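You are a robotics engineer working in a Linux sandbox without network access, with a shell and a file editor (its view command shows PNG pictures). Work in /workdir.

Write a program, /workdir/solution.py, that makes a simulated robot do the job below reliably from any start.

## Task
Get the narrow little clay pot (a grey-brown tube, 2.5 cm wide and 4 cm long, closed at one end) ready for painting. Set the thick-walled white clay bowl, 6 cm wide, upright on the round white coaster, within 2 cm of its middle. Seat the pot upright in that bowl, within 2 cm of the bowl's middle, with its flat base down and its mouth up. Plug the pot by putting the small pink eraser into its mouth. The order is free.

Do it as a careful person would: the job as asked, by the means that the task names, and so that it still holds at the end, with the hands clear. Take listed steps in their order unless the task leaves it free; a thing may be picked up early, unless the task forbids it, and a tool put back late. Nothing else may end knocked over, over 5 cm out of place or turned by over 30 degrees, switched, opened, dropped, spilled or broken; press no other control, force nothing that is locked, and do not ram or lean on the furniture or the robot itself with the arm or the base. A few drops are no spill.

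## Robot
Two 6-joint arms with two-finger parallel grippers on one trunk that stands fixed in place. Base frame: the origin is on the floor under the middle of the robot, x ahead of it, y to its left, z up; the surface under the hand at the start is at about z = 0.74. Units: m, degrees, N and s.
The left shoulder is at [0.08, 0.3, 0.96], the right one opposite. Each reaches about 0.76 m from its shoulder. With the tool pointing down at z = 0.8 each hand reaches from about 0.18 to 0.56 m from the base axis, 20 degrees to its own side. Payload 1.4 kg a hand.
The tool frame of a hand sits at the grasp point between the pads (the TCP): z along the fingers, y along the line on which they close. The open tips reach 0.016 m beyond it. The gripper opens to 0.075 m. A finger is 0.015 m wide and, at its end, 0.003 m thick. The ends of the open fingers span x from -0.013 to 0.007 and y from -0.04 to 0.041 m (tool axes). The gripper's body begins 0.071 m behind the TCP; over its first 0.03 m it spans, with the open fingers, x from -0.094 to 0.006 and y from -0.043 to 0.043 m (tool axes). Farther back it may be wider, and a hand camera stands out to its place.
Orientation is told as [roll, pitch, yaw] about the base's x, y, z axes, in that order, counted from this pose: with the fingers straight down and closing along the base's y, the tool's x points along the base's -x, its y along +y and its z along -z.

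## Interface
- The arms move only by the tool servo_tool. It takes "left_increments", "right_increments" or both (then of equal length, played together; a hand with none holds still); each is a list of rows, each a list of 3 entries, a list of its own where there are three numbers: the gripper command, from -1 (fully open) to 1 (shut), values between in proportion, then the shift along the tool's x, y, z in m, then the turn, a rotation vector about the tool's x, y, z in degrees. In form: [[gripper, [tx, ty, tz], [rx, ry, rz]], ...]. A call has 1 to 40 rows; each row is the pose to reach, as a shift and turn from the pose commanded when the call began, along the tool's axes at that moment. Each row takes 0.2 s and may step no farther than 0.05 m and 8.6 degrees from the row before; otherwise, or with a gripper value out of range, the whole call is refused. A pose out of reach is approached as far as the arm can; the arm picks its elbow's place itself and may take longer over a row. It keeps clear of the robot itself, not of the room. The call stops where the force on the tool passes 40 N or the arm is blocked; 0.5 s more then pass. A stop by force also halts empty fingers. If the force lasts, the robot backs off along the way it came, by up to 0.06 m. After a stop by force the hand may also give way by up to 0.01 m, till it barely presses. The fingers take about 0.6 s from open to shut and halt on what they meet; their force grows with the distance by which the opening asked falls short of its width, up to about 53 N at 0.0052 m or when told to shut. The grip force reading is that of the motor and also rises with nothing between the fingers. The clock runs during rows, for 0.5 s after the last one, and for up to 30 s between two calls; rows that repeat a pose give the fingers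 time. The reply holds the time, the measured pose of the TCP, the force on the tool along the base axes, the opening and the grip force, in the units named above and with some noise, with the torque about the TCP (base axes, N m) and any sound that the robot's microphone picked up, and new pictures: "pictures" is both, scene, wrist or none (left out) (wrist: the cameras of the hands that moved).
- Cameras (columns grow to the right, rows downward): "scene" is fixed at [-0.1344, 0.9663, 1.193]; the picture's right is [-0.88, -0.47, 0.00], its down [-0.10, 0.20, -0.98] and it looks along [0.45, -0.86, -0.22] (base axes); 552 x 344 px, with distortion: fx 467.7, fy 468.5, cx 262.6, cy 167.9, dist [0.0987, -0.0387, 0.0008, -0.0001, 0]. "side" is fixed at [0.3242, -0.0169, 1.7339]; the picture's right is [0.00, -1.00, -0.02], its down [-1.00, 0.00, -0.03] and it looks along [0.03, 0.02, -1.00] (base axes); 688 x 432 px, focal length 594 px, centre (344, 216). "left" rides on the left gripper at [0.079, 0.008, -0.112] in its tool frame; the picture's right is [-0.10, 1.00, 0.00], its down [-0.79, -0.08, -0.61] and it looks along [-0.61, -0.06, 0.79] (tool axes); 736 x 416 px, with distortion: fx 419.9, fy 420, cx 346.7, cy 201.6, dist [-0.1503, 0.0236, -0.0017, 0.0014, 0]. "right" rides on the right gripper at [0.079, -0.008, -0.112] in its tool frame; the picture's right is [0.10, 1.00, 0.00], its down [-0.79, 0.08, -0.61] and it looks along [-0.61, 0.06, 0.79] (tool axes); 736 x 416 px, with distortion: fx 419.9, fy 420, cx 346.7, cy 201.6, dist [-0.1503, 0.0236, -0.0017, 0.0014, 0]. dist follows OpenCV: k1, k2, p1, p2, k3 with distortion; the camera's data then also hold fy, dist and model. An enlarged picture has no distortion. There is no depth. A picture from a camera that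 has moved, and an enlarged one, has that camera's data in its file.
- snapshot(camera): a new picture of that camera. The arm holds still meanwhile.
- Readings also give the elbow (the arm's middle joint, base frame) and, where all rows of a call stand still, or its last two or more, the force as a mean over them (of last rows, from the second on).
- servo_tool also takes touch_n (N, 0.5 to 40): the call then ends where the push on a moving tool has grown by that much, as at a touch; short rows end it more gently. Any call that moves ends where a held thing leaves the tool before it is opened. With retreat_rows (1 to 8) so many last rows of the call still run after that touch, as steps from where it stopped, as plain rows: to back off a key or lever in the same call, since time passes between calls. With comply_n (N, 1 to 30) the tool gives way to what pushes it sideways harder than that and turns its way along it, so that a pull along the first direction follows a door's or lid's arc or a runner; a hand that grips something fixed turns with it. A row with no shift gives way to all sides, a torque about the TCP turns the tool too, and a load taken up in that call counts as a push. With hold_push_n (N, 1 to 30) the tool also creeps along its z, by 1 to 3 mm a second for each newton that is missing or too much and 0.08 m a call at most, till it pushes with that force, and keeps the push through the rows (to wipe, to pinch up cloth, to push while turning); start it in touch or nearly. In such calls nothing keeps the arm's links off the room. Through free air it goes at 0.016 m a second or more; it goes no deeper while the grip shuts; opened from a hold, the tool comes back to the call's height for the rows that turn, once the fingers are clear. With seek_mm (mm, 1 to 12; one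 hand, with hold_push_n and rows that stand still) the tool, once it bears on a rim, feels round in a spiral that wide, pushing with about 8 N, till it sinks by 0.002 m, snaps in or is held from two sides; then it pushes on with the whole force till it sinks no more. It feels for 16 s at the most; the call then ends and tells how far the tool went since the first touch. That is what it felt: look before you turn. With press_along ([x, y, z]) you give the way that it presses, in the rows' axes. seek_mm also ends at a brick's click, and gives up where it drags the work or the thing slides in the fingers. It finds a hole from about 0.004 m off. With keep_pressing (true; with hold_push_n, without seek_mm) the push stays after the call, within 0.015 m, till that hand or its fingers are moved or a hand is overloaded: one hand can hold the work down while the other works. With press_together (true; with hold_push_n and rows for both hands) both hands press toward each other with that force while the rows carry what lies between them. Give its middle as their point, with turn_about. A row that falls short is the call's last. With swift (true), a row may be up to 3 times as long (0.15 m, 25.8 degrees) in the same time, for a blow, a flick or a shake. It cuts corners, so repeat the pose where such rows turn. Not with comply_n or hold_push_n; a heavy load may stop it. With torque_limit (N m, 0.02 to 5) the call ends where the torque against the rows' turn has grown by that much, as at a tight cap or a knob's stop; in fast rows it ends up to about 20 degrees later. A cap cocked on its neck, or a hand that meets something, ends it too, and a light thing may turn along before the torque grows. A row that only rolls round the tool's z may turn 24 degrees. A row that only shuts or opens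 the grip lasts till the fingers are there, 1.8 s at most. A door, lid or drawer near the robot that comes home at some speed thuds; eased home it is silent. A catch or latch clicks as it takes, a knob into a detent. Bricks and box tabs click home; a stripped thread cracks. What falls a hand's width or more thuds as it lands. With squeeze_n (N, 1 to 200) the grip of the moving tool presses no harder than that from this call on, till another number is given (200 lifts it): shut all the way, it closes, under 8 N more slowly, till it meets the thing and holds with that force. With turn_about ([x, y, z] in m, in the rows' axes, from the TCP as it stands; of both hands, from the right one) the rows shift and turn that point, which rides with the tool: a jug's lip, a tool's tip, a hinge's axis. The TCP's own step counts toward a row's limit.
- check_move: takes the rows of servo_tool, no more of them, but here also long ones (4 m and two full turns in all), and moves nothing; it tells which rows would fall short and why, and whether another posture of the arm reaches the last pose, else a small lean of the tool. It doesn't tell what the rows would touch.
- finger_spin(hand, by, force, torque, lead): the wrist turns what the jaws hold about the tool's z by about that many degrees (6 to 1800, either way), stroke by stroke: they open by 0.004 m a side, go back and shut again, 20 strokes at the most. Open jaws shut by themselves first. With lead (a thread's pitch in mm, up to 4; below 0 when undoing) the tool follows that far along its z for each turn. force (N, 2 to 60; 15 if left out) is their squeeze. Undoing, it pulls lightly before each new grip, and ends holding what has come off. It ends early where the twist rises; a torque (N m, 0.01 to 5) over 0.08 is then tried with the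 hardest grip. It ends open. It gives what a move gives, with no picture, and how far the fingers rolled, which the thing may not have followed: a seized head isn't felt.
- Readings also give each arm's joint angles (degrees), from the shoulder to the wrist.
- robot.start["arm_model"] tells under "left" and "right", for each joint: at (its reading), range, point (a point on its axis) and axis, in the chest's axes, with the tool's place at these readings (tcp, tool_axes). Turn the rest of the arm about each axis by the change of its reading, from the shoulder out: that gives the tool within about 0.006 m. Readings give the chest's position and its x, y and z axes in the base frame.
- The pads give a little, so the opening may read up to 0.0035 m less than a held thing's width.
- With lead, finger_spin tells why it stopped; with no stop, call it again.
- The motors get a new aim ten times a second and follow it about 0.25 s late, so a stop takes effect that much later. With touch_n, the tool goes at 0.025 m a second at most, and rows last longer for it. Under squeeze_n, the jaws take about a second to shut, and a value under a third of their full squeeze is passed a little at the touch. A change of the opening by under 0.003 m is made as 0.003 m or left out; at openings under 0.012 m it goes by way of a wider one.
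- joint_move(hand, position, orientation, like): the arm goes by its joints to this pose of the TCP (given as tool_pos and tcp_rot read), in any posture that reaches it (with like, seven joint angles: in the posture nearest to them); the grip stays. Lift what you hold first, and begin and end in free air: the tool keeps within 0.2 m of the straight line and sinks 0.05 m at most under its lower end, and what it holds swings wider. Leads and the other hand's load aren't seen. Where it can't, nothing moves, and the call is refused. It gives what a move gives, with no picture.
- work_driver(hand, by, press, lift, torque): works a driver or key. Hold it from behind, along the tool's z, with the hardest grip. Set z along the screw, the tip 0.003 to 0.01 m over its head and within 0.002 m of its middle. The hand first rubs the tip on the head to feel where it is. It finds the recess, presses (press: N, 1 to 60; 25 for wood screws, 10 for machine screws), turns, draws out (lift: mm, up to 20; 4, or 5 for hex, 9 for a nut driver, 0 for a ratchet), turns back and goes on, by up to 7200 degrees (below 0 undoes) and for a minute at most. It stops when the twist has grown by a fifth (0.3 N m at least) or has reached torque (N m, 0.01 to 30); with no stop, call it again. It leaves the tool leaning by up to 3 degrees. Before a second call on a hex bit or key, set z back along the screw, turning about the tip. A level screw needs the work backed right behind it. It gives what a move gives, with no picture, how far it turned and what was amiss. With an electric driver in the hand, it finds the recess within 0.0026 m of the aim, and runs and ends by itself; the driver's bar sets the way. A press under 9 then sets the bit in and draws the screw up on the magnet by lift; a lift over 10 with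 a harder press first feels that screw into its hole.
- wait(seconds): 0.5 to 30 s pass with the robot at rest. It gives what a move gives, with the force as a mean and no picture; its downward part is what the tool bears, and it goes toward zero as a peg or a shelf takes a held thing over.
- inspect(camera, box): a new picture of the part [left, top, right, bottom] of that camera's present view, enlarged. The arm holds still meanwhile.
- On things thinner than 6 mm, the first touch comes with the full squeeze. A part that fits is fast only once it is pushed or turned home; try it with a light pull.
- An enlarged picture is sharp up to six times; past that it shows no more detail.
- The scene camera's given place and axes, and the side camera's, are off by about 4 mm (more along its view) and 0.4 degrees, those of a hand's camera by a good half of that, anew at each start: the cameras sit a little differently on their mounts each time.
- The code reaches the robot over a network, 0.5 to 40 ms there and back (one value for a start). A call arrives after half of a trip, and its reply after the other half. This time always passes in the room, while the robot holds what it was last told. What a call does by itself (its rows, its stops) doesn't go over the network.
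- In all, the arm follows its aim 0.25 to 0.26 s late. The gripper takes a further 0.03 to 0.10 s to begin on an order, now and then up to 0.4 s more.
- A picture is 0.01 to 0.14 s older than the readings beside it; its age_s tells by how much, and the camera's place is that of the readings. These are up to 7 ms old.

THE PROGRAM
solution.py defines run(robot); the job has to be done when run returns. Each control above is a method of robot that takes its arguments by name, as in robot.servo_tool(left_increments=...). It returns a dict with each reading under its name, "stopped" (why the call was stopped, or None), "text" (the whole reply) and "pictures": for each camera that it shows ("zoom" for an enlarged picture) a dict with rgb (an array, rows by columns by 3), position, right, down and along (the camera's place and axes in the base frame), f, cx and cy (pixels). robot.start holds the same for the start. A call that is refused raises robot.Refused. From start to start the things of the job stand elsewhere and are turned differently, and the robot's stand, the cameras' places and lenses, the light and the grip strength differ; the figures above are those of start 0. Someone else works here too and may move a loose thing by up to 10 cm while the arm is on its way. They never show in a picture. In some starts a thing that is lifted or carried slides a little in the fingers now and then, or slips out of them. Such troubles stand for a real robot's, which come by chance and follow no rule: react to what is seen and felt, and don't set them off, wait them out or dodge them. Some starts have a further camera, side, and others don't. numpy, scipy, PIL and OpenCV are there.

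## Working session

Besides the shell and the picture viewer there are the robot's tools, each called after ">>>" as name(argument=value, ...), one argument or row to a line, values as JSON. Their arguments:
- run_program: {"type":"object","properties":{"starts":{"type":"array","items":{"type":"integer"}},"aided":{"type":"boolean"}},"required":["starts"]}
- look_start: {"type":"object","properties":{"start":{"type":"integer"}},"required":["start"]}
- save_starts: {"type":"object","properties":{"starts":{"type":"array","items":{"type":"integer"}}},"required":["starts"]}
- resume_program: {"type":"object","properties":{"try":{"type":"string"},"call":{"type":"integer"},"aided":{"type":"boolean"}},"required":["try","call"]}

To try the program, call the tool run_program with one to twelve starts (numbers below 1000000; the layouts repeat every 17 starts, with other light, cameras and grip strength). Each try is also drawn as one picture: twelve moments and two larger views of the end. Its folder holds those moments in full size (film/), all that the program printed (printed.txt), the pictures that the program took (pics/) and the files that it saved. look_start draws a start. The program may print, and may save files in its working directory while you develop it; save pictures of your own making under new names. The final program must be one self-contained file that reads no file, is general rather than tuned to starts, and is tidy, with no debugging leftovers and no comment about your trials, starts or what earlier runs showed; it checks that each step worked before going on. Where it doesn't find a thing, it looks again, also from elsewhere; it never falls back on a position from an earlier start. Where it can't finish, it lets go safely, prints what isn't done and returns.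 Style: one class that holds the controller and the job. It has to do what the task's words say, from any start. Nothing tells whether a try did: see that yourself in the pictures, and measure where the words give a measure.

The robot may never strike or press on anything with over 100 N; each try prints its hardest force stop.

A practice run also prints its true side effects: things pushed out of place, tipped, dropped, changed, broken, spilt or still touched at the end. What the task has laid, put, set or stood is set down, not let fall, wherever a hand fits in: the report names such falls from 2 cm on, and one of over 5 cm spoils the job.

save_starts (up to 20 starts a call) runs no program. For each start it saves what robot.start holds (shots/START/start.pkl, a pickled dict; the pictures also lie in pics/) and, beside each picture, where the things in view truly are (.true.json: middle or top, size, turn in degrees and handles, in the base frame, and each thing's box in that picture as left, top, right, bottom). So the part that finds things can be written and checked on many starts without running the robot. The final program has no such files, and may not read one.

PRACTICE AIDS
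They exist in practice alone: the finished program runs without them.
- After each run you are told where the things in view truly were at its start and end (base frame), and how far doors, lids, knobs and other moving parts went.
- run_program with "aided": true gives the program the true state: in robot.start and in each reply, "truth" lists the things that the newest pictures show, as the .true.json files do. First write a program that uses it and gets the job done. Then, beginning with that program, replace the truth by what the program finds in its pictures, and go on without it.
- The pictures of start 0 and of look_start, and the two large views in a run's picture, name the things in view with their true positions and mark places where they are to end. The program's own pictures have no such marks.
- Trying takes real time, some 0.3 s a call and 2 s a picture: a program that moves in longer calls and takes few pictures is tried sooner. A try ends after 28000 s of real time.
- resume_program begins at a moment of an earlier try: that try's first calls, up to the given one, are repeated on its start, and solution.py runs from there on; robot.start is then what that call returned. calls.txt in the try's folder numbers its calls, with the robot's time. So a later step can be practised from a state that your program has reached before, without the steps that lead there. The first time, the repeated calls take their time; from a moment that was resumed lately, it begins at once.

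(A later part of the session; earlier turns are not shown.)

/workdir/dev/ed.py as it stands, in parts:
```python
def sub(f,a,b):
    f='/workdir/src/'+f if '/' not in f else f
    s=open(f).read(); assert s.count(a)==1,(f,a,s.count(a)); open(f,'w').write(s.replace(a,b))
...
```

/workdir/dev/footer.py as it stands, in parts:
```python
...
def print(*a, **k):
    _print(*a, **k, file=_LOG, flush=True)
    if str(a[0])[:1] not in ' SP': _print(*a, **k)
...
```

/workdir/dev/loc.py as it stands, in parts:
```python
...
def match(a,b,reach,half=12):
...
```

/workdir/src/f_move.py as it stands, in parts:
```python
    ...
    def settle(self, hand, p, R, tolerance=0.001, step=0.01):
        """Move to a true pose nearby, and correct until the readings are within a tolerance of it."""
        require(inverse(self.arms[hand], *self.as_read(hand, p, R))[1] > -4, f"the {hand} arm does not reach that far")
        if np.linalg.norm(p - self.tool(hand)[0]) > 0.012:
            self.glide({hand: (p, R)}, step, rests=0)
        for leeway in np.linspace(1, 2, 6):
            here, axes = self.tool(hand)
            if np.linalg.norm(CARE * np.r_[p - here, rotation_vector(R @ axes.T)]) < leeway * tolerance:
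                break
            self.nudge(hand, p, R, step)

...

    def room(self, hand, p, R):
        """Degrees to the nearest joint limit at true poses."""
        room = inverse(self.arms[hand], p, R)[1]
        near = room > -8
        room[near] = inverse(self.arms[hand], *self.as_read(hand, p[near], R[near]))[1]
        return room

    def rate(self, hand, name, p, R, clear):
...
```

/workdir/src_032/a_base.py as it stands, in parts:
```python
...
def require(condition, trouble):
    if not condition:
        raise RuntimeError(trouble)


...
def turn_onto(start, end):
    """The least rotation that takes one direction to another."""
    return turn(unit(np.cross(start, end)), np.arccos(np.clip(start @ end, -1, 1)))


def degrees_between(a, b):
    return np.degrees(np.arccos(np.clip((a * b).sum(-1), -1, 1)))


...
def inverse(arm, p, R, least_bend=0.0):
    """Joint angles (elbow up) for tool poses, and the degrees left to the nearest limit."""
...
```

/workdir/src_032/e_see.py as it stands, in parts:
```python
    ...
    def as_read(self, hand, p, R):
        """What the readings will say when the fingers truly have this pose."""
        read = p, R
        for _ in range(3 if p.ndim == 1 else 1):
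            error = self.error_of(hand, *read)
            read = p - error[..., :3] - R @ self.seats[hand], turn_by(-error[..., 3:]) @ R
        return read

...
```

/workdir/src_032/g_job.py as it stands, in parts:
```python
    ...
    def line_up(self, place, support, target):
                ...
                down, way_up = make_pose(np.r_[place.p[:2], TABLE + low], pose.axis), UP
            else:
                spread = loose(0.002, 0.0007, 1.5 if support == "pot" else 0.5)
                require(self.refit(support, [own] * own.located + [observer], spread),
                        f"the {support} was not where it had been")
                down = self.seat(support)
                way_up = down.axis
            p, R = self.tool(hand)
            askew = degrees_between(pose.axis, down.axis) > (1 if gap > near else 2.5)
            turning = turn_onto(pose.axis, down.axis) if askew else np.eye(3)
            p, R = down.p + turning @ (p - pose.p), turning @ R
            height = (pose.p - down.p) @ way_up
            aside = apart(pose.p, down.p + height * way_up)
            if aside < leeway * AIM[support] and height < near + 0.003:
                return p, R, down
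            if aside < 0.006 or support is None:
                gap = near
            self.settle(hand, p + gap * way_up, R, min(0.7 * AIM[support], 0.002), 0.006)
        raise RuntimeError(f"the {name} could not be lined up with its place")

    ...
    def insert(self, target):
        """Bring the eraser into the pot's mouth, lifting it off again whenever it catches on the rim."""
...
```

View /workdir/runs/033_start77/film.png

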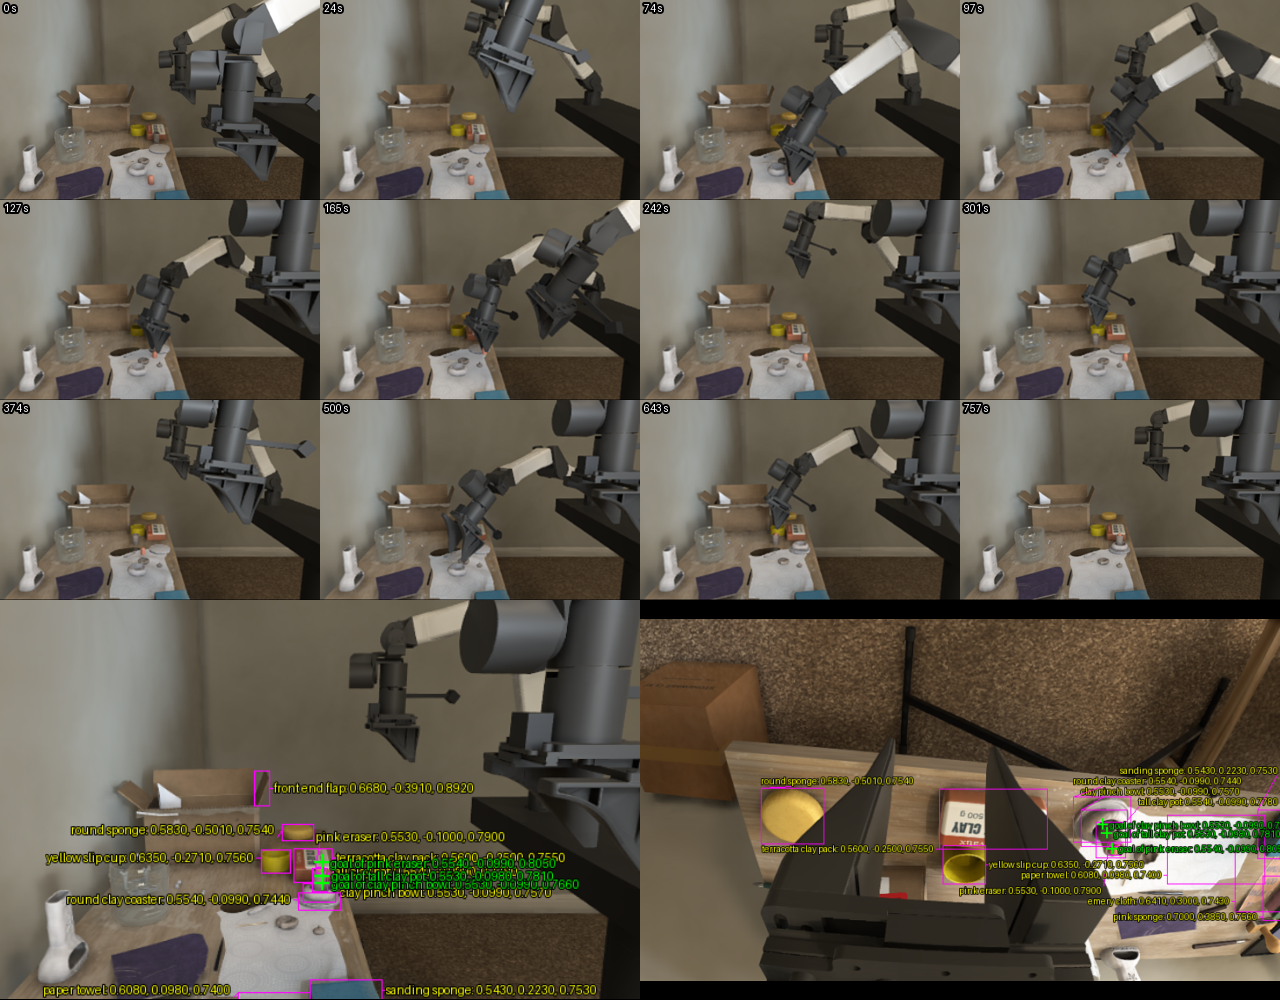

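```bash
cd /workdir; sed -n '43,102p;158,172p' runs/033_start77/log.txt | cut -c1-230
```

```text
PLAN eraser right lean 25 z [0.36, 0.2, -0.91] -> seat v 1.10 t 102
  glide l to [330. 340. 240.] by [-228.   379.4  169.8] miss [ 2.1 -1.2 -0.4] 0.3 F [-1.  -1.2 -3. ] w 31.9  
  fingers r 32.0 -> 31.6 force 0.2 
  glide r to [563.5 -47.8  71.7] by [ 80.8 196.8 -77.4] miss [1.3 2.5 0.2] 0.2 F [-8.1 -4.8 -0.2] w 31.6  
   look r [ 0.2 -1.7 -0.9] 0.2 
    fit#10 eraser share 0.97 n 71 moved [-0.2 -0.7  0.1] turned 0.1 tilt 0.1 base [567.2 -46.3   0.1]
  glide r to [563.2 -48.6  44.8] by [ -1.8  -1.6 -26.1] miss [-1.7  0.1 -4.3] 0.5 F [6.3 3.1 0.1] w 31.6  
  settle r by [ -1.8  -1.6 -26.1] miss [-1.7  0.1 -4.3] 0.5 calls 1
   look r [-1.1 -0.3 -1.2] 0.3 
    fit#11 eraser share 0.95 n 71 moved [ 0.1  0.2 -0. ] turned 0.1 tilt 0.1 base [567.4 -46.1  -0. ]
  settle r by [2.9 0.4 5.4] miss [-0.9 -0.1 -3.7] 0.4 calls 1
   look r [-0.4  0.2 -0.7] 0.1 
    fit#12 eraser share 0.95 n 71 moved [ 0.  -0.  -0.1] turned 0.0 tilt 0.0 base [567.4 -46.2  -0.1]
   look r [-0.1  0.1 -0. ] 0.0 
    fit#13 eraser share 0.96 n 71 moved [-0.  -0.  -0.1] turned 0.0 tilt 0.0 base [567.4 -46.2  -0.1]
  glide r to [563.3 -48.5  26.7] by [  1.5  -0.2 -13.7] miss [-3.4 -0.8 -1.2] 0.7 F [-6.8 -2.9  1.8] w 31.6  
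  settle r by [  1.5  -0.2 -13.7] miss [-0.1 -0.2 -0.4] 0.7 calls 2
   look r [-0.   0.2  0. ] 0.0 
    fit#14 eraser share 0.95 n 71 moved [ 0.   0.1 -0.2] turned 0.0 tilt 0.0 base [567.4 -46.1  -0.2]
  fingers r 0.0 -> 14.9 force 18.2 
  glide r to [561.7 -48.9  44.7] by [ 0.  0. 20.] miss [-0.5 -0.4 -1.7] 0.1 F [ 0.2  0.2 -1.8] w 14.9  
 PICKED
   look r [ 0.1 -0.   0. ] 0.0 
    fit#15 eraser share 0.92 n 41 moved [ 0.4  0.4 -1.1] turned 2.4 tilt 2.3 base [567.7 -45.7  17.1]
  dest pot [ 553.3 -178.   770.9] score 0.99 z [0.38, -0.01, -0.93] free 9.7
  glide r to [ 547.1 -177.9   88.2] by [ -14.3 -128.5   45.1] miss [-1.5 -0.4 -0.1] 0.4 F [ 5.7  1.5 -0.6] w 14.9  
  outlook (array([489. ,  47.4, 941. ]), array([ 0.2, -0.6, -0.8]))
  glide l to [489.   47.4 201. ] by [ 156.1 -291.9  -40.2] miss [ 0.1  0.6 -0.4] 0.4 F [-5.5  3.3 -0.8] w 31.9  
   look r [-0.   0.7  0. ] 0.2 l [ 1.4 -0.1  0.1] 0.5 
    fit#16 eraser share 0.87 n 76 moved [-1.8  0.5  1.7] turned 0.4 tilt 0.7 base [ 549.8 -177.3   63.6]
    fit#18 pot share 0.26 n 285 moved [-5.4 -2.7  0.9] turned 1.6 tilt 1.6 base [ 547.4 -180.6    0.9]
    fit#20 pot share 0.25 n 285 moved [-5.7 -2.3 -1.8] turned 2.3 tilt 2.4 base [ 546.8 -180.3   -1.9]
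Trouble: the pot was not where it had been
  glide l to [330. 340. 240.] by [-160.5  292.1   39.3] miss [ 1.8 -1.3  0.6] 0.5 F [ 3.2 -0.4  0.7] w 31.9  
   look r [ 0.  0. -0.] 0.0 
    fit#22 eraser share 0.92 n 40 moved [ 0.7  0.  -0.6] turned 1.5 tilt 0.9 base [ 550.9 -177.3   63.3]
  dest None [535. -21. 740.] score 1.13 z [0.32, 0.17, -0.93] free 8.7
  glide r to [531.  -23.9  77.2] by [-14.6 153.9 -11.3] miss [1.4 1.6 1.2] 0.5 F [-10.5  -7.5  -0.1] w 14.9  
  glide r to [531.  -23.9  47.2] by [ -1.4  -1.6 -31.2] miss [ 1.  -0.7  0.9] 0.2 F [1.9 2.1 1.2] w 14.9  
  outlook (array([397.3, 168.7, 901.1]), array([ 0.3, -0.5, -0.8]))
  glide l to [397.3 168.7 161.1] by [  65.8 -170.6  -79.7] miss [ 1.5  2.8 -0.3] 0.3 F [-0.2  1.6  1.6] w 31.9  
   look r [-0.  -0.1  0.1] 0.1 l [0.  0.6 0.4] 0.1 
    fit#23 eraser share 0.87 n 77 moved [ 0.1 -0.5  0.3] turned 0.5 tilt 0.3 base [536.  -22.4  22.9]
  glide r to [530.9 -23.4  29. ] by [ -1.    1.4 -18.8] miss [-1.1  0.4  1.2] 0.3 F [5.9 2.3 0.1] w 14.9  
  settle r by [ -1.    1.4 -18.8] miss [-1.1  0.4  1.2] 0.3 calls 1
   look r [ 0.  -1.  -0.6] 0.1 l [ 0.1 -0.  -0.1] 0.0 
    fit#25 eraser share 0.83 n 82 moved [ 1.  -1.5 -0.1] turned 0.6 tilt 0.3 base [534.8 -23.    4.5]
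  sink -0.1 [-0.4 -1.7  1.8] [0.1 0.2 0.9] [ 0.3 -0.8 -0.1]
  fingers r 32.0 -> 31.9 force 0.0 
  glide r to [529.9 -23.4  70.1] by [ 0.  0. 45.] miss [ 1.   0.2 -2.3] 0.2 F [-0.7 -0.9 -3.1] w 31.9  
   look l [ 0.  -0.2 -0.4] 0.1 r [ 0.1 -0.2 -0.1] 0.0 
    fit#27 eraser share 0.93 n 142 moved [-0.7 -2.6 -0.7] turned 2.9 tilt 2.9 base [534.9 -23.5  -0.7]
 PUT
   find bowl True | 0.62-0.04 n755 [623  56 749] t1 | 0.49-0.28 n738 [619  58 755] t0 | 0.35-0.15 n780 [526 216 756] t0
   find coaster True | 0.49-0.04 n913 [ 546 -104  743] t1 | 0.25-0.20 n748 [622  52 743] t1 | 0.24-0.20 n779 [792 130 743] t2
   find pot True | 0.67-0.14 n935 [ 522 -178  759] t1 | 0.39-0.22 n800 [573 226 752] t90 | 0.45-0.29 n1006 [ 522 -178  760] t179
   plug top None
   find eraser True | 0.72-0.10 n413 [534 -23 751] t4 | 0.52-0.25 n432 [799 368 747] t90 | 0.44-0.23 n456 [602   0 747] t90
SURVEY {'bowl': array([623.7,  56. , 749.8]), 'coaster': array([ 546. , -104.4,  743.6]), 'pot': array([ 522.8, -178.5,  759.9]), 'eraser': array([534.2, -23.7, 751.3])} seats {'left': array([ 0.5, -1.9, -0. ]), 'right': array([-1
PLAN pot right lean 20 z [0.22, -0.27, -0.94] -> (array([ 633., -167.,  760.]), array([0., 0., 1.])) v 0.35 t 210
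 PICKED
   look r [ 0.1 -0.1 -0.1] 0.0 
    fit#43 eraser share 0.89 n 44 moved [ 1.6  0.2 -0.8] turned 5.4 tilt 5.6 base [538.  -22.7  17.5]
  dest pot [ 632.7 -167.1  770.7] score 0.73 z [0.47, 0.08, -0.88] free 10.3
  glide r to [529.8 -22.9  48.8] by [0. 0. 5.] miss [ 0.8  0.8 -1.6] 0.1 F [ 0.2 -0.1 -2.1] w 14.9  
  glide r to [ 625.6 -168.4   88.2] by [  94.9 -146.2   41.1] miss [ 1.6 -1.2  1. ] 0.6 F [-13.2  -2.2  -1.4] w 14.9  
  outlook (array([501.4,  53. , 952.9]), array([ 0.3, -0.5, -0.8]))
  glide l to [501.4  53.  212.9] by [ 171.2 -287.4  -28.5] miss [-0.1  0.   2. ] 0.3 F [-3.9  1.9 -0.6] w 74.8  
   look r [-0.1  0.2  0.1] 0.0 l [ 0.  -0.7  0.8] 0.1 
    fit#44 eraser share 0.82 n 86 moved [-1.8 -0.1  0.2] turned 2.0 tilt 6.2 base [ 633.3 -168.1   63.3]
    fit#46 pot share 0.71 n 291 moved [ 0.3 -0.1 -0.3] turned 0.7 tilt 0.7 base [ 633.4 -167.3   -0.3]
Trouble: the right arm does not reach that far
  glide l to [330. 340. 240.] by [-171.4  287.6   24.4] miss [-1.2  0.  -0.1] 0.3 F [ 2.3 -0.2  0. ] w 74.8  
   look r [-0.   0.1  0. ] 0.0 
    fit#48 eraser share 0.91 n 45 moved [ 0.9  0.1 -0.9] turned 1.2 tilt 7.4 base [ 634.7 -167.8   62.5]
```

View /workdir/runs/033_start77/fits0.jpg

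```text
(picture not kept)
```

```bash
cd /workdir; cat > dev/etilt.py <<'E'
import re, glob, numpy as np
rows=[]
for d in sorted(glob.glob('runs/02[5-9]_*')+glob.glob('runs/03[0-2]_*')):
    try: L=open(d+'/log.txt').read().split('\n')
    except Exception: continue
    true=None; on=False; seq=[]
    for l in L:
        m=re.search(r"'eraser': \(\[[^\]]*\], (\d+)\)", l)
        if m: true=int(m.group(1))
        if l.startswith('  dest pot'): on=True; seq=[]
        m=re.match(r"    fit#\d+ eraser .* tilt ([\d.]+)", l)
        if m and on: seq.append((float(m.group(1)), true))
        if on and (l.startswith('  sink') or l.startswith('Trouble')):
            on=False
            if seq: rows.append(seq); print(d[5:], seq, l[:14])
a=np.array([(s[0][0], s[0][1], s[-1][0], s[-1][1]) for s in rows if s[0][1] is not None])
print('mean first fit, first true, last fit, last true', a.mean(0), 'max', a.max(0))
print('corr', np.corrcoef(a[:,0],a[:,1])[0,1])
E
python dev/etilt.py | tail -75
```

```text
025_start26 [(1.5, 3), (1.3, 1)]   sink 2.0 [-0
025_start27 [(1.9, 2)] Trouble: the p
025_start27 [(6.5, 4), (1.8, 3), (0.8, 2), (1.0, 3)]   sink -0.6 [-
025_start28 [(1.7, 3), (0.6, 1), (0.8, 1)]   sink 0.3 [-0
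025_start29 [(1.4, 2), (0.6, 1), (0.7, 1), (0.9, 1)]   sink -1.7 [1
025_start30 [(6.0, 3), (3.8, 1)]   sink 1.3 [ 1
025_start32 [(1.7, 1)] Trouble: the p
025_start32 [(2.5, 2), (1.0, 1), (1.6, 0)]   sink -0.2 [ 
025_start33 [(1.4, 2), (1.6, 2)]   sink 2.0 [-0
025_start34 [(1.1, 2), (0.6, 2)]   sink 2.3 [-0
026_start12 [(4.2, 4), (0.4, 1)]   sink -0.2 [ 
026_start19 [(1.5, 2), (1.7, 1)]   sink 4.5 [-0
026_start26 [(1.5, 4), (0.5, 3)]   sink -0.8 [ 
026_start33 [(3.1, 1), (1.7, 4)]   sink 0.9 [ 1
027_start12 [(1.4, 2), (0.9, 1), (1.2, 2)]   sink -0.3 [ 
027_start15 [(1.0, 2), (0.7, 2)]   sink 3.1 [-0
027_start19 [(1.1, 3), (0.1, 2)]   sink 1.4 [ 0
027_start20 [(0.8, 2), (2.6, 2), (0.4, 4)]   sink -0.8 [-
027_start26 [(0.6, 2), (0.7, 1), (0.4, 1), (1.2, 1)]   sink -0.7 [ 
027_start8 [(1.8, 2), (1.4, 2), (1.9, 3)]   sink -0.7 [-
028_start37 [(1.1, 4), (1.7, 4), (1.7, 4)]   sink -1.7 [-
028_start38 [(5.9, 6), (6.0, 6), (6.2, 6)]   sink -2.0 [-
028_start39 [(2.6, 3), (2.5, 2), (2.7, 2)]   sink 0.6 [ 0
028_start40 [(0.7, 2), (0.7, 1)]   sink 1.0 [-0
028_start41 [(1.0, 4), (1.8, 4)]   sink -1.6 [ 
028_start42 [(3.6, 2), (0.6, 1), (1.4, 1)]   sink -1.2 [ 
029_start43 [(3.1, 3), (2.6, 3)]   sink 0.1 [-0
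029_start44 [(0.2, 1), (0.3, 1)]   sink -2.1 [ 
029_start45 [(2.5, 1), (1.2, 3)]   sink -0.4 [ 
029_start46 [(0.4, 1), (0.8, 1), (1.2, 1)]   sink -3.1 [ 
029_start47 [(0.8, 1)] Trouble: the p
029_start47 [(2.6, 5), (1.5, 2), (1.3, 2)]   sink 0.2 [ 1
029_start48 [(1.3, 1), (0.4, 1)]   sink -1.4 [ 
029_start49 [(0.9, 2), (0.6, 2), (0.5, 2)]   sink -1.2 [ 
029_start50 [(0.7, 2), (0.7, 2), (0.7, 2)]   sink -3.4 [-
029_start51 [(0.4, 2), (1.4, 2), (1.2, 2)]   sink -2.0 [-
029_start52 [(1.1, 3), (1.4, 2), (2.0, 2)]   sink -0.1 [ 
029_start53 [(4.5, 4), (0.3, 1), (0.5, 1)]   sink -0.8 [0
029_start55 [(1.3, 3), (0.2, 4), (0.3, 4)]   sink -1.3 [-
030_start2 [(2.8, 3), (0.3, 1), (0.5, 0)]   sink -0.7 [-
030_start3 [(1.0, 2), (0.2, 2), (0.2, 2), (0.9, 2), (0.6, 2)]   sink 1.4 [ 0
030_start4 [(1.0, 1), (1.5, 1)]   sink 1.0 [-0
030_start5 [(0.7, 1), (0.6, 1)]   sink -0.7 [-
031_start2 [(1.4, 1), (1.7, 2)]   sink -0.3 [-
031_start3 [(0.8, 2), (0.3, 3), (0.4, 3)]   sink 1.4 [-0
032_start56 [(5.4, 1), (0.1, 5)] Trouble: the l
032_start56 [(1.8, 2), (2.8, 3)]   sink 1.0 [ 1
032_start57 [(0.8, 5), (2.2, 5)]   sink -2.1 [-
032_start58 [(1.1, 2), (1.2, 3), (1.3, 3)]   sink -0.6 [-
032_start59 [(1.3, 1), (1.1, 1), (1.3, 1)]   sink 0.5 [ 0
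032_start60 [(2.9, 3), (0.7, 1)]   sink -0.4 [ 
032_start61 [(3.1, 1), (1.4, 2), (2.0, 2)]   sink 0.4 [-0
032_start62 [(0.1, 3), (2.1, 3), (1.7, 3)]   sink 1.4 [ 1
032_start63 [(0.6, 1), (0.8, 1)]   sink 0.3 [-0
032_start64 [(2.3, 2), (0.6, 1), (0.4, 1), (0.7, 1)]   sink -1.2 [ 
032_start65 [(1.2, 2), (0.8, 1)]   sink -1.8 [ 
032_start66 [(1.3, 1), (0.3, 1)]   sink 0.3 [ 0
032_start67 [(5.2, 3), (0.7, 2)]   sink 0.9 [-0
mean first fit, first true, last fit, last true [1.93448276 2.32758621 1.26206897 2.03448276] max [6.5 6.  6.2 6. ]
corr 0.3818440015235776
```

```bash
cd /workdir; python - <<'E'
import sys; sys.path.insert(0,'dev')
from ed import sub
sub('f_move.py', '''        require(inverse(self.arms[hand], *self.as_read(hand, p, R))[1] > -4, f"the {hand} arm does not reach that far")
''', '''        require(self.room_at(hand, p, R) > -4, f"the {hand} arm does not reach that far")
''')
sub('f_move.py', '''    def room(self, hand, p, R):
        """Degrees to the nearest joint limit at true poses."""
        room = inverse(self.arms[hand], p, R)[1]
        near = room > -8
        room[near] = inverse(self.arms[hand], *self.as_read(hand, p[near], R[near]))[1]
        return room
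''', '''    def room_at(self, hand, p, R):
        """Degrees to the nearest joint limit at a true pose."""
        return inverse(self.arms[hand], *self.as_read(hand, p, R))[1]

    def room(self, hand, p, R):
        """The same for many poses; only roughly for those that are far out of reach."""
        room = inverse(self.arms[hand], p, R)[1]
        near = room > -8
        room[near] = self.room_at(hand, p[near], R[near])
        return room
''')
sub('g_job.py', '''            askew = degrees_between(pose.axis, down.axis) > (1 if gap > near else 2.5)
            turning = turn_onto(pose.axis, down.axis) if askew else np.eye(3)
            p, R = down.p + turning @ (p - pose.p), turning @ R
''', '''            turning = turn_onto(pose.axis, down.axis)
            righted = down.p + turning @ (p - pose.p), turning @ R
            allowed_tilt = 7 if self.room_at(hand, *righted) < 0 else 1 if gap > near else 2.5
            p, R = righted if degrees_between(pose.axis, down.axis) > allowed_tilt else (down.p + p - pose.p, R)
''')
E
sh dev/build.sh; awk 'length>120' src/*.py; cat src/b_relief.py src/c_things.py
```

```text
2088 solution.py


# ---------------------------------------------------------------- relief of the table

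def cell_centres():
    x, y = (np.arange(a + CELL / 2, b, CELL) for a, b in AREA.T)
    return np.stack(np.meshgrid(x, y, indexing="ij"), -1)


def cell_index(points):
    """The cells under points; the border of the map continues outward."""
    return tuple(((np.clip(points[..., k], low, high - CELL / 2) - low) / CELL).astype(int)
                 for k, (low, high) in enumerate(AREA.T))


def look_up(relief, points):
    return relief[cell_index(points)]


def widen(relief, margin):
    """The greatest value within a margin of each cell."""
    cells = int(round(margin / CELL))
    disc = np.hypot(*np.mgrid[-cells:cells + 1, -cells:cells + 1]) < cells + 0.4
    return cv2.dilate(np.float32(relief), np.uint8(disc))


def stereo_depth(a, b):
    """A depth picture, looking about straight down from a, by comparison with b; and its relief."""
    baseline = np.linalg.norm(b.p - a.p)
    x = unit(b.p - a.p)
    z = unit(x * x[2] - UP)
    height = a.p[2] - TABLE
    eye = Record(p=a.p, R=np.array([x, np.cross(z, x), z]).T, f=height / 0.0011, centre=np.zeros(2))
    shown = cell_centres()[::4, ::4][table_cover(a, 4 * CELL, 0.0012)]
    if len(shown) < 100:
        return None
    pixels = np.clip(project(eye, np.insert(shown, 2, TABLE, axis=1))[0], -450, 450)
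    least = int(eye.f * baseline / a.p[2]) - 2
    count = 16 * int(np.ceil((eye.f * baseline / max(height - 0.2, 0.1) - least) / 16))
    eye.centre = np.array([least + count, 0]) - pixels.min(0)
    size = (pixels.max(0) + eye.centre).astype(int)
    images, masks = [], []
    for view in (a, b):
        grid = plane_to_picture(view, view.p + eye.R @ np.r_[-eye.centre, eye.f], x, eye.R[:, 1])
        ahead = grid[2, 0] * np.arange(size[0]) + grid[2, 1] * np.arange(size[1])[:, None] > -grid[2, 2]
        free = warp(view.free, grid, size, smooth=False) * ahead
        image = warp(cv2.GaussianBlur(log_colours(view.rgb), (0, 0), 0.7), grid, size)
        images.append(np.uint8(np.clip((image - np.log(12)) * 82, 0, 255)) * free[..., None])
        masks.append(cv2.erode(free, np.ones((7, 7))) > 0)
    disparity = cv2.StereoSGBM_create(
        least, count, 5, P1=600, P2=4000, disp12MaxDiff=1, preFilterCap=31, uniquenessRatio=10,
        speckleWindowSize=80, speckleRange=2, mode=cv2.STEREO_SGBM_MODE_SGBM_3WAY
    ).compute(*images) / 16
    rows, cols = np.indices(disparity.shape)
    good = (disparity >= least) & masks[0] & masks[1][rows, np.maximum(cols - disparity.astype(int), 0)]
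    depth = eye.f * baseline / np.maximum(disparity, 1) * good
    rays = np.c_[(np.c_[cols[good], rows[good]] - eye.centre) / eye.f, np.ones(good.sum())]
    points = eye.p + rays * depth[good][:, None] @ eye.R.T
    points = points[((points[:, :2] > AREA[0]) & (points[:, :2] < AREA[1])).all(1) & (points[:, 2] < TABLE + 0.175)]
    eye.depth, eye.relief = np.float16(depth), np.full(cell_centres().shape[:2], -1, np.float32)
    np.maximum.at(eye.relief, cell_index(points), np.float32(points[:, 2] - TABLE))
    return eye


def measure_relief(views):
    """Heights above the table (NaN where none is seen): typical ones and the greatest sure ones."""
    eyes = []
    for k, a in enumerate(views):
        for b in views[:k]:
            step = b.p - a.p
            if a.hand == b.hand and 0.04 < np.linalg.norm(step) < 0.115 and abs(unit(step)[2]) < 0.4:
                eyes.append(stereo_depth(a, b))
    eyes = [eye for eye in eyes if eye is not None]
    require(eyes, "the table was not seen")
    layers = np.array([eye.relief for eye in eyes])
    raised = np.nonzero(layers > 0.012)
    points = np.c_[cell_centres()[raised[1:]], layers[raised] + TABLE]
    support, seen_through = np.zeros(len(points)), np.zeros(len(points))
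    for eye in eyes:
        pixels, depth = project(eye, points)
        col, row = np.clip(np.round(pixels), 0, np.array(eye.depth.shape[::-1]) - 1).astype(int).T
        beyond = eye.depth[row, col] - depth
        support += np.abs(beyond) < 0.005
        seen_through += beyond > 0.008
    doubtful = (support < 2) | (support < seen_through)
    layers[tuple(index[doubtful] for index in raised)] = -1
    layers = -np.sort(-layers, axis=0)
    count = (layers > -0.015).sum(0)
    typical = np.take_along_axis(layers, count[None] // 2 % len(layers), 0)[0]
    greatest = np.where(layers[0] > 0.05, layers[0], np.take_along_axis(layers, count[None] // 4, 0)[0])
    return np.where(count > 0, typical, np.nan), np.where(count > 0, greatest, np.nan)


def cautious(relief):
    """A relief to steer by. Stereo shows tall things only in part, so they are filled out, and
    wide unseen parts behind the table's front edge count as tall."""
    unseen = np.isnan(relief)
    wide = widen(widen(~unseen, 0.012) == 0, 0.012) > 0
    behind_edge = np.cumsum(~unseen, axis=0) > 20
    relief = np.nan_to_num(relief)
    tall = relief > 0.075
    labels, count = ndimage.label(widen(tall, 0.008))
    filled = np.where(tall, 0, relief)
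    for cluster in (tall & (labels == k + 1) for k in range(count)):
        if cluster.sum() > 20:
            hull = cv2.convexHull(np.int32(np.argwhere(cluster)[:, ::-1]))
            inside = widen(cv2.fillConvexPoly(np.zeros(relief.shape), hull, 1), 0.014) > 0
            filled[inside] = min(1.4 * np.percentile(relief[cluster], 90), TALL)
    gap, nearest = ndimage.distance_transform_edt(unseen, CELL, return_indices=True)
    guessed = np.maximum(filled, widen(filled, 0.004)[tuple(nearest)] * (gap < 0.016))
    return np.where(wide & behind_edge, TALL, np.where(unseen, guessed, filled))


def table_marks(views):
    """How much each cell differs in colour from those around it; flat things show by this alone."""
    grid = np.r_[AREA[0] + CELL / 2, TABLE], [0, CELL, 0], [CELL, 0, 0]
    total, count = 0, 0
    for view in views:
        seen = cv2.erode(np.uint8(table_cover(view, CELL, 0.001)), np.ones((9, 9)))
        colours = warp(cv2.GaussianBlur(log_colours(view.rgb), (0, 0), 1), plane_to_picture(view, *grid),
                       seen.shape[::-1])
        contrast = np.linalg.norm(colours - cv2.GaussianBlur(colours, (0, 0), 2), axis=2)
        total, count = total + contrast * seen, count + seen
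    return total / np.maximum(count, 1)


def plain_spots(views, relief, count):
    """Places apart from each other where the table is bare and free of marks, the best first."""
    marks = (table_marks(views) - 0.07).clip(0, 0.08)
    unseen = widen(widen(~np.isnan(relief), 0.006) == 0, 0.056) > 0
    heights = np.nan_to_num(relief)
    cost = 50 * widen(marks, 0.016) + 15 * widen(marks, 0.026)
    cost += 100 * widen(cv2.blur(heights, (5, 5)), 0.026) + 10 * widen(heights, 0.06)
    from_tall = ndimage.distance_transform_edt(cautious(relief) < 0.075, CELL)
    cost += 20 * (0.14 - from_tall).clip(0) + 2 * (widen(heights, 0.036) > 0.008)
    cost[unseen | (widen(heights, 0.026) > 0.008) | (from_tall < 0.07)] = np.inf
    centres, spots = cell_centres(), []
    cost[(centres[..., 0] > 0.64) | (np.abs(centres[..., 1]) > 0.32)] = np.inf
    while len(spots) < count and np.isfinite(cost.min()):
        spots.append((centres.reshape(-1, 2)[cost.argmin()], cost.min()))
        cost[np.linalg.norm(centres - spots[-1][0], axis=2) < 0.04] = np.inf
    return spots


def clearance(relief):
    """A function that tells, up to 24 mm, how far points keep from the relief."""
    widths = [0.0, 0.002, 0.004, 0.006, 0.008, 0.012, 0.018, 0.024]
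    relief = np.where(relief < 0.0045, -0.004, relief)
    layers = [widen(relief, width).ravel() for width in widths]

    def of(points):
        cells = np.ravel_multi_index(cell_index(points), relief.shape)
        height, gap = np.float32(points[..., 2] - TABLE), np.float32(widths[-1])
        for layer, beside in zip(layers, [-1.0] + widths):
            gap = np.minimum(gap, np.maximum(height - layer[cells], beside))
        return gap
    return of


# ---------------------------------------------------------------- things

def height_of(name):
    return SHAPES[name].parts[-1][-1][1] / 1000


def radius_of(name):
    return max(r for part in SHAPES[name].parts for r, _ in part) / 1000


def extent(name):
    return max(radius_of(name), height_of(name) / 2)


def floor_of(name):
    return SHAPES[name].hollow[0][1] / 1000


def make_pose(p, axis=UP):
    """A thing's pose: the middle of its base, and the axis from there to its top."""
    return Record(p=np.array(p, float), axis=unit(np.array(axis, float)))


def on_axis(pose, height):
    return pose.p + height * pose.axis


def middle(name, pose):
    return on_axis(pose, height_of(name) / 2)


def resting(name, place, axis=UP):
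    """The pose of a thing that rests on the table with its middle over a place."""
    rise = height_of(name) / 2 if abs(axis[2]) > 0.7 else radius_of(name) - 0.0004
    return make_pose(np.r_[place[:2], TABLE + rise] - height_of(name) / 2 * np.array(axis), axis)


def tilted(pose, degrees, count):
    """Poses that lean by so many degrees from a pose, each to another side."""
    sides = turn(pose.axis, np.linspace(0, 2 * np.pi, count, endpoint=False)) @ frame(pose.axis)[:, 0]
    return [make_pose(pose.p, axis) for axis in turn(sides, np.radians(degrees)) @ pose.axis]


def lathe(profile, pose, count=48):
    """Rings of points around a pose's axis, for a profile in mm."""
    r, h = np.array(profile, float).T[:, :, None] / 1000
    angle = np.linspace(0, 2 * np.pi, count, endpoint=False)
    local = np.stack([r * np.cos(angle), r * np.sin(angle), h + 0 * angle], -1)
    return pose.p + local @ frame(pose.axis).T


def hull_points(name, pose):
    return lathe(np.concatenate(SHAPES[name].parts), pose, 24).reshape(-1, 3)


def resample(line, lengths, spacing):
    """Evenly spaced points along a line whose pieces have the given lengths."""
    along = np.r_[0, np.cumsum(lengths)]
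    even = np.arange(spacing / 2, along[-1], spacing)
    return np.stack([np.interp(even, along, column) for column in line.T], -1)


def heights_of(name, pose):
    """A relief that holds only this thing."""
    shape = SHAPES[name]
    profile = np.array([(0, 0)] + sum(shape.parts, []) + shape.hollow[::-1], float)
    profile = np.vstack([profile, (0, profile[-1, 1])])
    profile = resample(profile, np.linalg.norm(np.diff(profile, axis=0), axis=1), 1.0)
    points = lathe(profile, pose, 180).reshape(-1, 3)
    relief = np.zeros(cell_centres().shape[:2])
    np.maximum.at(relief, cell_index(points), points[:, 2] - TABLE)
    return relief


def footprint(name, pose, margin):
    return widen(heights_of(name, pose), margin) > 0


def outline(name, pose, view):
    """Points on a thing's edges as the view sees them, with their normals there and kinds."""
    shape, pieces, hulls = SHAPES[name], [], []
    spacing = 0.06 * radius_of(name) + 0.0005

    def add(line, kind, shown):
        """A closed line whose outside lies to the right in the picture."""
        pixels, depth = project(view, np.vstack([line, line[:1]]))
        lengths = np.linalg.norm(np.diff(pixels, axis=0), axis=1) * depth.mean() / view.f
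        even = resample(np.c_[np.vstack([line, line[:1]]), pixels], lengths, spacing)
        tangents = unit(np.roll(even[:, 3:], -1, 0) - np.roll(even[:, 3:], 1, 0))
        normals = tangents[:, ::-1] * [1, -1]
        normals *= np.sign(((even[:, 3:] - even[:, 3:].mean(0)) * normals).sum())
        keep = shown(even[:, :3], even[:, 3:])
        pieces.append(np.c_[even[:, :3], normals, np.full(len(even), kind)][keep])

    for part in shape.parts:
        points = lathe(part, pose).reshape(-1, 3)
        pixels = np.float32(project(view, points)[0])
        corners = cv2.convexHull(pixels, returnPoints=False)[:, 0]
        hulls.append((points[corners], pixels[corners]))
    for line, _ in hulls[:2]:
        add(line, STEP, lambda points, pixels: np.array([
            all(cv2.pointPolygonTest(other, tuple(pixel), False) < 0
                for other_line, other in hulls if other_line is not line) for pixel in pixels], bool))
    for radius, height, (outward, upward), kind in shape.rings:
        def facing(points, pixels):
            normals = outward * unit(points - on_axis(pose, height / 1000)) + upward * pose.axis
            return (unit(normals) * unit(view.p - points)).sum(1) > 0.3
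        add(lathe([(radius, height)], pose)[0], kind, facing)
    pieces = np.vstack(pieces)
    return pieces[:, :3], pieces[:, 3:5], pieces[:, 5]


def over_relief(eyes, points, relief):
    """Which lines from eyes to points pass over the relief."""
    steps = np.arange(0.004, 0.15, 0.003)[:, None]
    rays = points[..., None, :] + unit(eyes - points)[..., None, :] * steps
    ahead = steps[:, 0] < np.linalg.norm(eyes - points, axis=-1)[..., None] - 0.03
    return (look_up(relief, rays) * ahead < np.maximum(rays[..., 2] - TABLE, 0.01)).all(-1)


def in_sight(view, points, relief):
    """Which points the view shows, hidden neither by a hand nor by the relief."""
    pixels, depth = project(view, points)
    inside = (sample(view.valid, pixels, smooth=False) > 0) & (depth > 0.03)
    return inside & over_relief(view.p, points, relief) & ~blocked(view.parts, view.p, points, 0.0007)


def find_edges(view, points, normals, kinds, reach):
    """The four clearest edges across each point: offsets (m), weights, and change with a shift."""
    pixels, depth = project(view, points)
    scale = view.f / depth.mean()
    step = max(0.7, 0.00015 * scale)
    offsets = step * np.arange(-int(reach * scale / step) - 3, int(reach * scale / step) + 4)
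    tangents = normals[:, ::-1] * [1, -1]
    grid = pixels[:, None] + normals[:, None] * offsets[:, None]
    colours = np.mean([log_colours(sample(view.rgb, grid + tangents[:, None] * side * scale))
                       for side in np.linspace(-0.0008, 0.0008, 7)], 0)
    slope = ndimage.gaussian_filter1d(colours, 1.3, 1, order=1)
    tint = slope - slope.mean(2, keepdims=True)
    strength = np.sqrt(slope.mean(2) ** 2 + 3 * (tint ** 2).sum(2))
    strength[kinds == DARK_INSIDE] = slope.mean(2)[kinds == DARK_INSIDE]
    width = max(1.3, 0.0004 * scale / step)
    line = ndimage.gaussian_filter1d(colours.mean(2), width, 1, order=2) * width
    strength[kinds == DARK_LINE] = line[kinds == DARK_LINE]
    strength = np.maximum(strength, 0)
    sharp = strength - 0.7 * ndimage.uniform_filter1d(strength, 13, 1)
    before, at, after = strength[:, :-2], strength[:, 1:-1], strength[:, 2:]
    peaks = np.maximum(sharp[:, 1:-1], 0) * ((at > before) & (at >= after))
    peaks *= sample(view.valid, grid[:, 1:-1], smooth=False)
    between = 0.5 * (before - after) / np.minimum(before + after - 2 * at, -1e-9)
    best = np.argsort(-peaks, 1)[:, :4]
    weights = np.take_along_axis(peaks, best, 1) ** 2
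    places = np.take_along_axis(offsets[1:-1] + step * np.clip(between, -1, 1), best, 1)
    across = np.c_[normals, -(normals * (pixels - view.centre)).sum(1) / view.f] @ view.R.T
    return places * depth[:, None] / view.f, weights / (weights + 0.008 ** 2), across


def match_edges(offsets, weights, change, start, tolerance, search):
    """The parameters (in standard deviations of their prior) that put most points on edges."""
    def nearness(moves, width):
        gaps = offsets - ((moves - start) @ change.T)[..., None]
        return weights * np.exp(-0.5 * (gaps / width) ** 2)

    def value(moves, width):
        return 4 * worth * nearness(moves, width).max(-1).sum(-1) - 0.5 * (moves ** 2).sum(-1)

    def refine(moves):
        weighted = change.T * worth / tolerance ** 2
        for width in tolerance * np.array([2, 2, 1.5, 1.5, 1, 1, 1, 1]):
            shares = nearness(moves, width)
            shares /= shares.sum(1, keepdims=True) + 0.15
            moves = np.linalg.solve((weighted * shares.sum(1)) @ change + np.eye(len(start)),
                                    weighted @ (shares * (offsets + (change @ start)[:, None])).sum(1))
        return moves

    worth = 0.3 * min(1.0, 60 / len(offsets))
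    starts = [start]
    if search:
        trials = np.random.default_rng(0).normal(size=(800, len(start))) * 1.3
        starts += list(trials[np.argsort(-value(trials, 2 * tolerance))[:6]])
    best = max(map(refine, starts), key=lambda moves: value(moves, tolerance))
    return best, nearness(best, tolerance).max(1)


def fit_thing(name, pose, views, spread, relief, slack=0.0003):
    """The pose that fits the views, the share of its edges that are found, and their count.

    The columns of spread are the likely shifts of the thing's middle, and turns about it."""
    moves, fitted = np.zeros(spread.shape[1]), pose
    tolerance = np.hypot(slack, SHAPES[name].roughness / 1000)
    for search in (True, False, False):
        found = []
        for view in views:
            points, normals, kinds = outline(name, fitted, view)
            seen = in_sight(view, points, relief)
            if seen.sum() > 5:
                reach = 3 * tolerance + (2.5 * np.abs(spread[:3]).max() if search else 0.0005)
                offsets, weights, across = find_edges(view, points[seen], normals[seen], kinds[seen], reach)
                levers = np.cross(points[seen] - middle(name, fitted), across)
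                found.append((offsets, weights, np.c_[across, levers] @ spread))
        if not found:
            return Record(pose=pose, share=0.0, count=0)
        moves, hits = match_edges(*map(np.concatenate, zip(*found)), moves, tolerance, search)
        step = spread @ moves
        axis = turn_by(step[3:]) @ pose.axis
        fitted = make_pose(middle(name, pose) + step[:3] - axis * height_of(name) / 2, axis)
    return Record(pose=fitted, share=hits.mean(), count=len(hits))


def loose(shift, rise, tilt, yaw=0.0):
    """A spread for a fit in the base frame; angles in degrees."""
    return np.diag(np.r_[shift, shift, rise, np.radians([tilt, tilt, yaw])])


def likely_poses(name, relief, axes, count):
    """Resting poses of a thing, with one of these axes, that the relief looks most like, and their costs."""
    centre = cell_centres()[100, 100]
    half = int((extent(name) + 0.01) / CELL)
    crop = (slice(100 - half, 101 + half),) * 2
    relief = np.float32(np.pad(np.clip(np.nan_to_num(relief), 0, height_of(name) + 0.012), half))
    costs = []
    for axis in axes:
        pose = resting(name, centre, axis)
        model = cv2.morphologyEx(heights_of(name, pose), cv2.MORPH_CLOSE, np.ones((9, 9)))[crop]
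        model = cv2.GaussianBlur(cv2.dilate(model, np.ones((3, 3))) + model, (0, 0), 0.8) / 2
        weight = 0.4 * footprint(name, pose, 0)[crop] + 0.6 * footprint(name, pose, 0.01)[crop]
        costs.append(cv2.matchTemplate(relief, np.float32(model), cv2.TM_SQDIFF, mask=np.float32(weight))
                     / ((model * weight) ** 2).sum())
    cost = np.min(costs, 0)
    dips = np.argwhere(cost == ndimage.minimum_filter(cost, 9))
    dips = dips[np.argsort(cost[tuple(dips.T)])[:count]]
    return [(resting(name, cell_centres()[i, j], axes[np.argmin([c[i, j] for c in costs])]), cost[i, j])
            for i, j in dips]


def fit_fingers(view, p, R):
    """The shift of the open fingers, in the tool's axes, from where their camera expects them."""
    edges = np.array([np.linspace(*finger_points(edge, side, view.opening), 10)
                      for side in (-1, 1) for edge in FINGER_EDGES])
    moves, spread = np.zeros(3), 0.002
    for search in (True, False, False):
        points = p + (edges + spread * moves) @ R.T
        normals = unit(np.gradient(project(view, points)[0], axis=1))[..., ::-1] * [1, -1]
        offsets, weights, across = find_edges(view, points.reshape(-1, 3), normals.reshape(-1, 2),
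                                              np.full(edges[..., 0].size, STEP), 0.008)
        moves, hits = match_edges(offsets, weights, spread * across @ R, moves, 0.0003, search)
    return spread * moves, hits.mean()


def best_views(views, name, pose, relief, count):
    """The views that show a thing most fully and largest."""
    size = np.array([radius_of(name), height_of(name)]) * 1000
    points = lathe([size * (1, 0.4), size * (1, 0.9)], pose, 8).reshape(-1, 3)
    worth = [in_sight(view, points, relief).mean() * view.f / np.linalg.norm(view.p - pose.p)
             for view in views]
    return [views[i] for i in np.argsort(worth)[::-1][:count] if worth[i] > 0]


def redness(view, points, size):
    """How much redder than the picture as a whole patches of this size around points look."""
    pixels, depth = project(view, points)
    patches = pixels[:, None] + np.mgrid[-2:3, -2:3].reshape(2, -1).T * size / 4 * view.f / depth.mean()
    here, around = log_colours(sample(view.rgb, patches)), log_colours(view.rgb[::8, ::8].copy())
    return np.median(here @ [1, -1, 0], axis=1) - np.median(around @ [1, -1, 0])


def is_pink(views, point):
    return bool(views) and np.median([redness(view, point[None], 0.005) for view in views]) > PINK


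def mouth_views(pot, views, relief):
    """The views that look into a pot's mouth."""
    points = on_axis(pot, np.arange(0.040, 0.045, 0.001)[:, None])
    return [view for view in views
            if unit(view.p - points[0]) @ pot.axis > 0.1 and in_sight(view, points, relief).all()]


def plug_top(pot, views, relief):
    """How far from a pot's base the pink in its mouth ends; None if the mouth is not pink."""
    points = on_axis(pot, np.arange(0.040, 0.075, 0.001)[:, None])
    mouths, tops = [], []
    for view in views:
        red, steepness = redness(view, points, 0.002), unit(view.p - points[0]) @ pot.axis
        mouths.append(red[:2].mean())
        pink = np.cumprod(red > 0.5 * mouths[-1]).sum()
        if mouths[-1] > PINK and steepness < 0.92 and in_sight(view, points[:pink + 2], relief).all():
            tops.append(0.0395 + pink / 1000 - 0.006 * np.tan(np.arcsin(steepness)))
    return np.percentile(tops, 25) if tops and np.median(mouths) > PINK else None
```

```bash
cd /workdir; python - <<'E'
import sys; sys.path.insert(0,'dev')
from ed import sub
sub('g_job.py', '''            allowed_tilt = 7 if self.room_at(hand, *righted) < 0 else 1 if gap > near else 2.5
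''', '''            allowed_tilt = 1 if gap > near else 2.5
            if self.room_at(hand, *righted) < 0:
                allowed_tilt = 7
''')
E
sh dev/build.sh; sed -n '/def line_up/,/def lower/p' src/g_job.py
```

```text
2090 solution.py
    def line_up(self, place, support, target):
        """Bring the held thing, as both cameras see it, just over its place.

        Returns the pose of the tool, and of the thing, for when it is down."""
        name, hand = self.held.name, self.held.hand
        near, gap = ENTRY[support] + 0.004, ENTRY[support] + 0.022
        for leeway in np.linspace(0.7, 2.7, 9).clip(1):
            own, observer = self.look([hand, self.other(hand)], target)
            pose = self.measure_held(own, observer)
            require(pose is not None or support is None, f"the {name} could not be made out in the fingers")
            pose = pose or self.held_pose()
            if support is None:
                low = pose.p[2] - hull_points(name, pose)[:, 2].min()
                down, way_up = make_pose(np.r_[place.p[:2], TABLE + low], pose.axis), UP
            else:
                spread = loose(0.002, 0.0007, 1.5 if support == "pot" else 0.5)
                require(self.refit(support, [own] * own.located + [observer], spread),
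                        f"the {support} was not where it had been")
                down = self.seat(support)
                way_up = down.axis
            p, R = self.tool(hand)
            turning = turn_onto(pose.axis, down.axis)
            righted = down.p + turning @ (p - pose.p), turning @ R
            allowed_tilt = 1 if gap > near else 2.5
            if self.room_at(hand, *righted) < 0:
                allowed_tilt = 7
            p, R = righted if degrees_between(pose.axis, down.axis) > allowed_tilt else (down.p + p - pose.p, R)
            height = (pose.p - down.p) @ way_up
            aside = apart(pose.p, down.p + height * way_up)
            if aside < leeway * AIM[support] and height < near + 0.003:
                return p, R, down
            if aside < 0.006 or support is None:
                gap = near
            self.settle(hand, p + gap * way_up, R, min(0.7 * AIM[support], 0.002), 0.006)
        raise RuntimeError(f"the {name} could not be lined up with its place")

    def lower(self, way, target):
```

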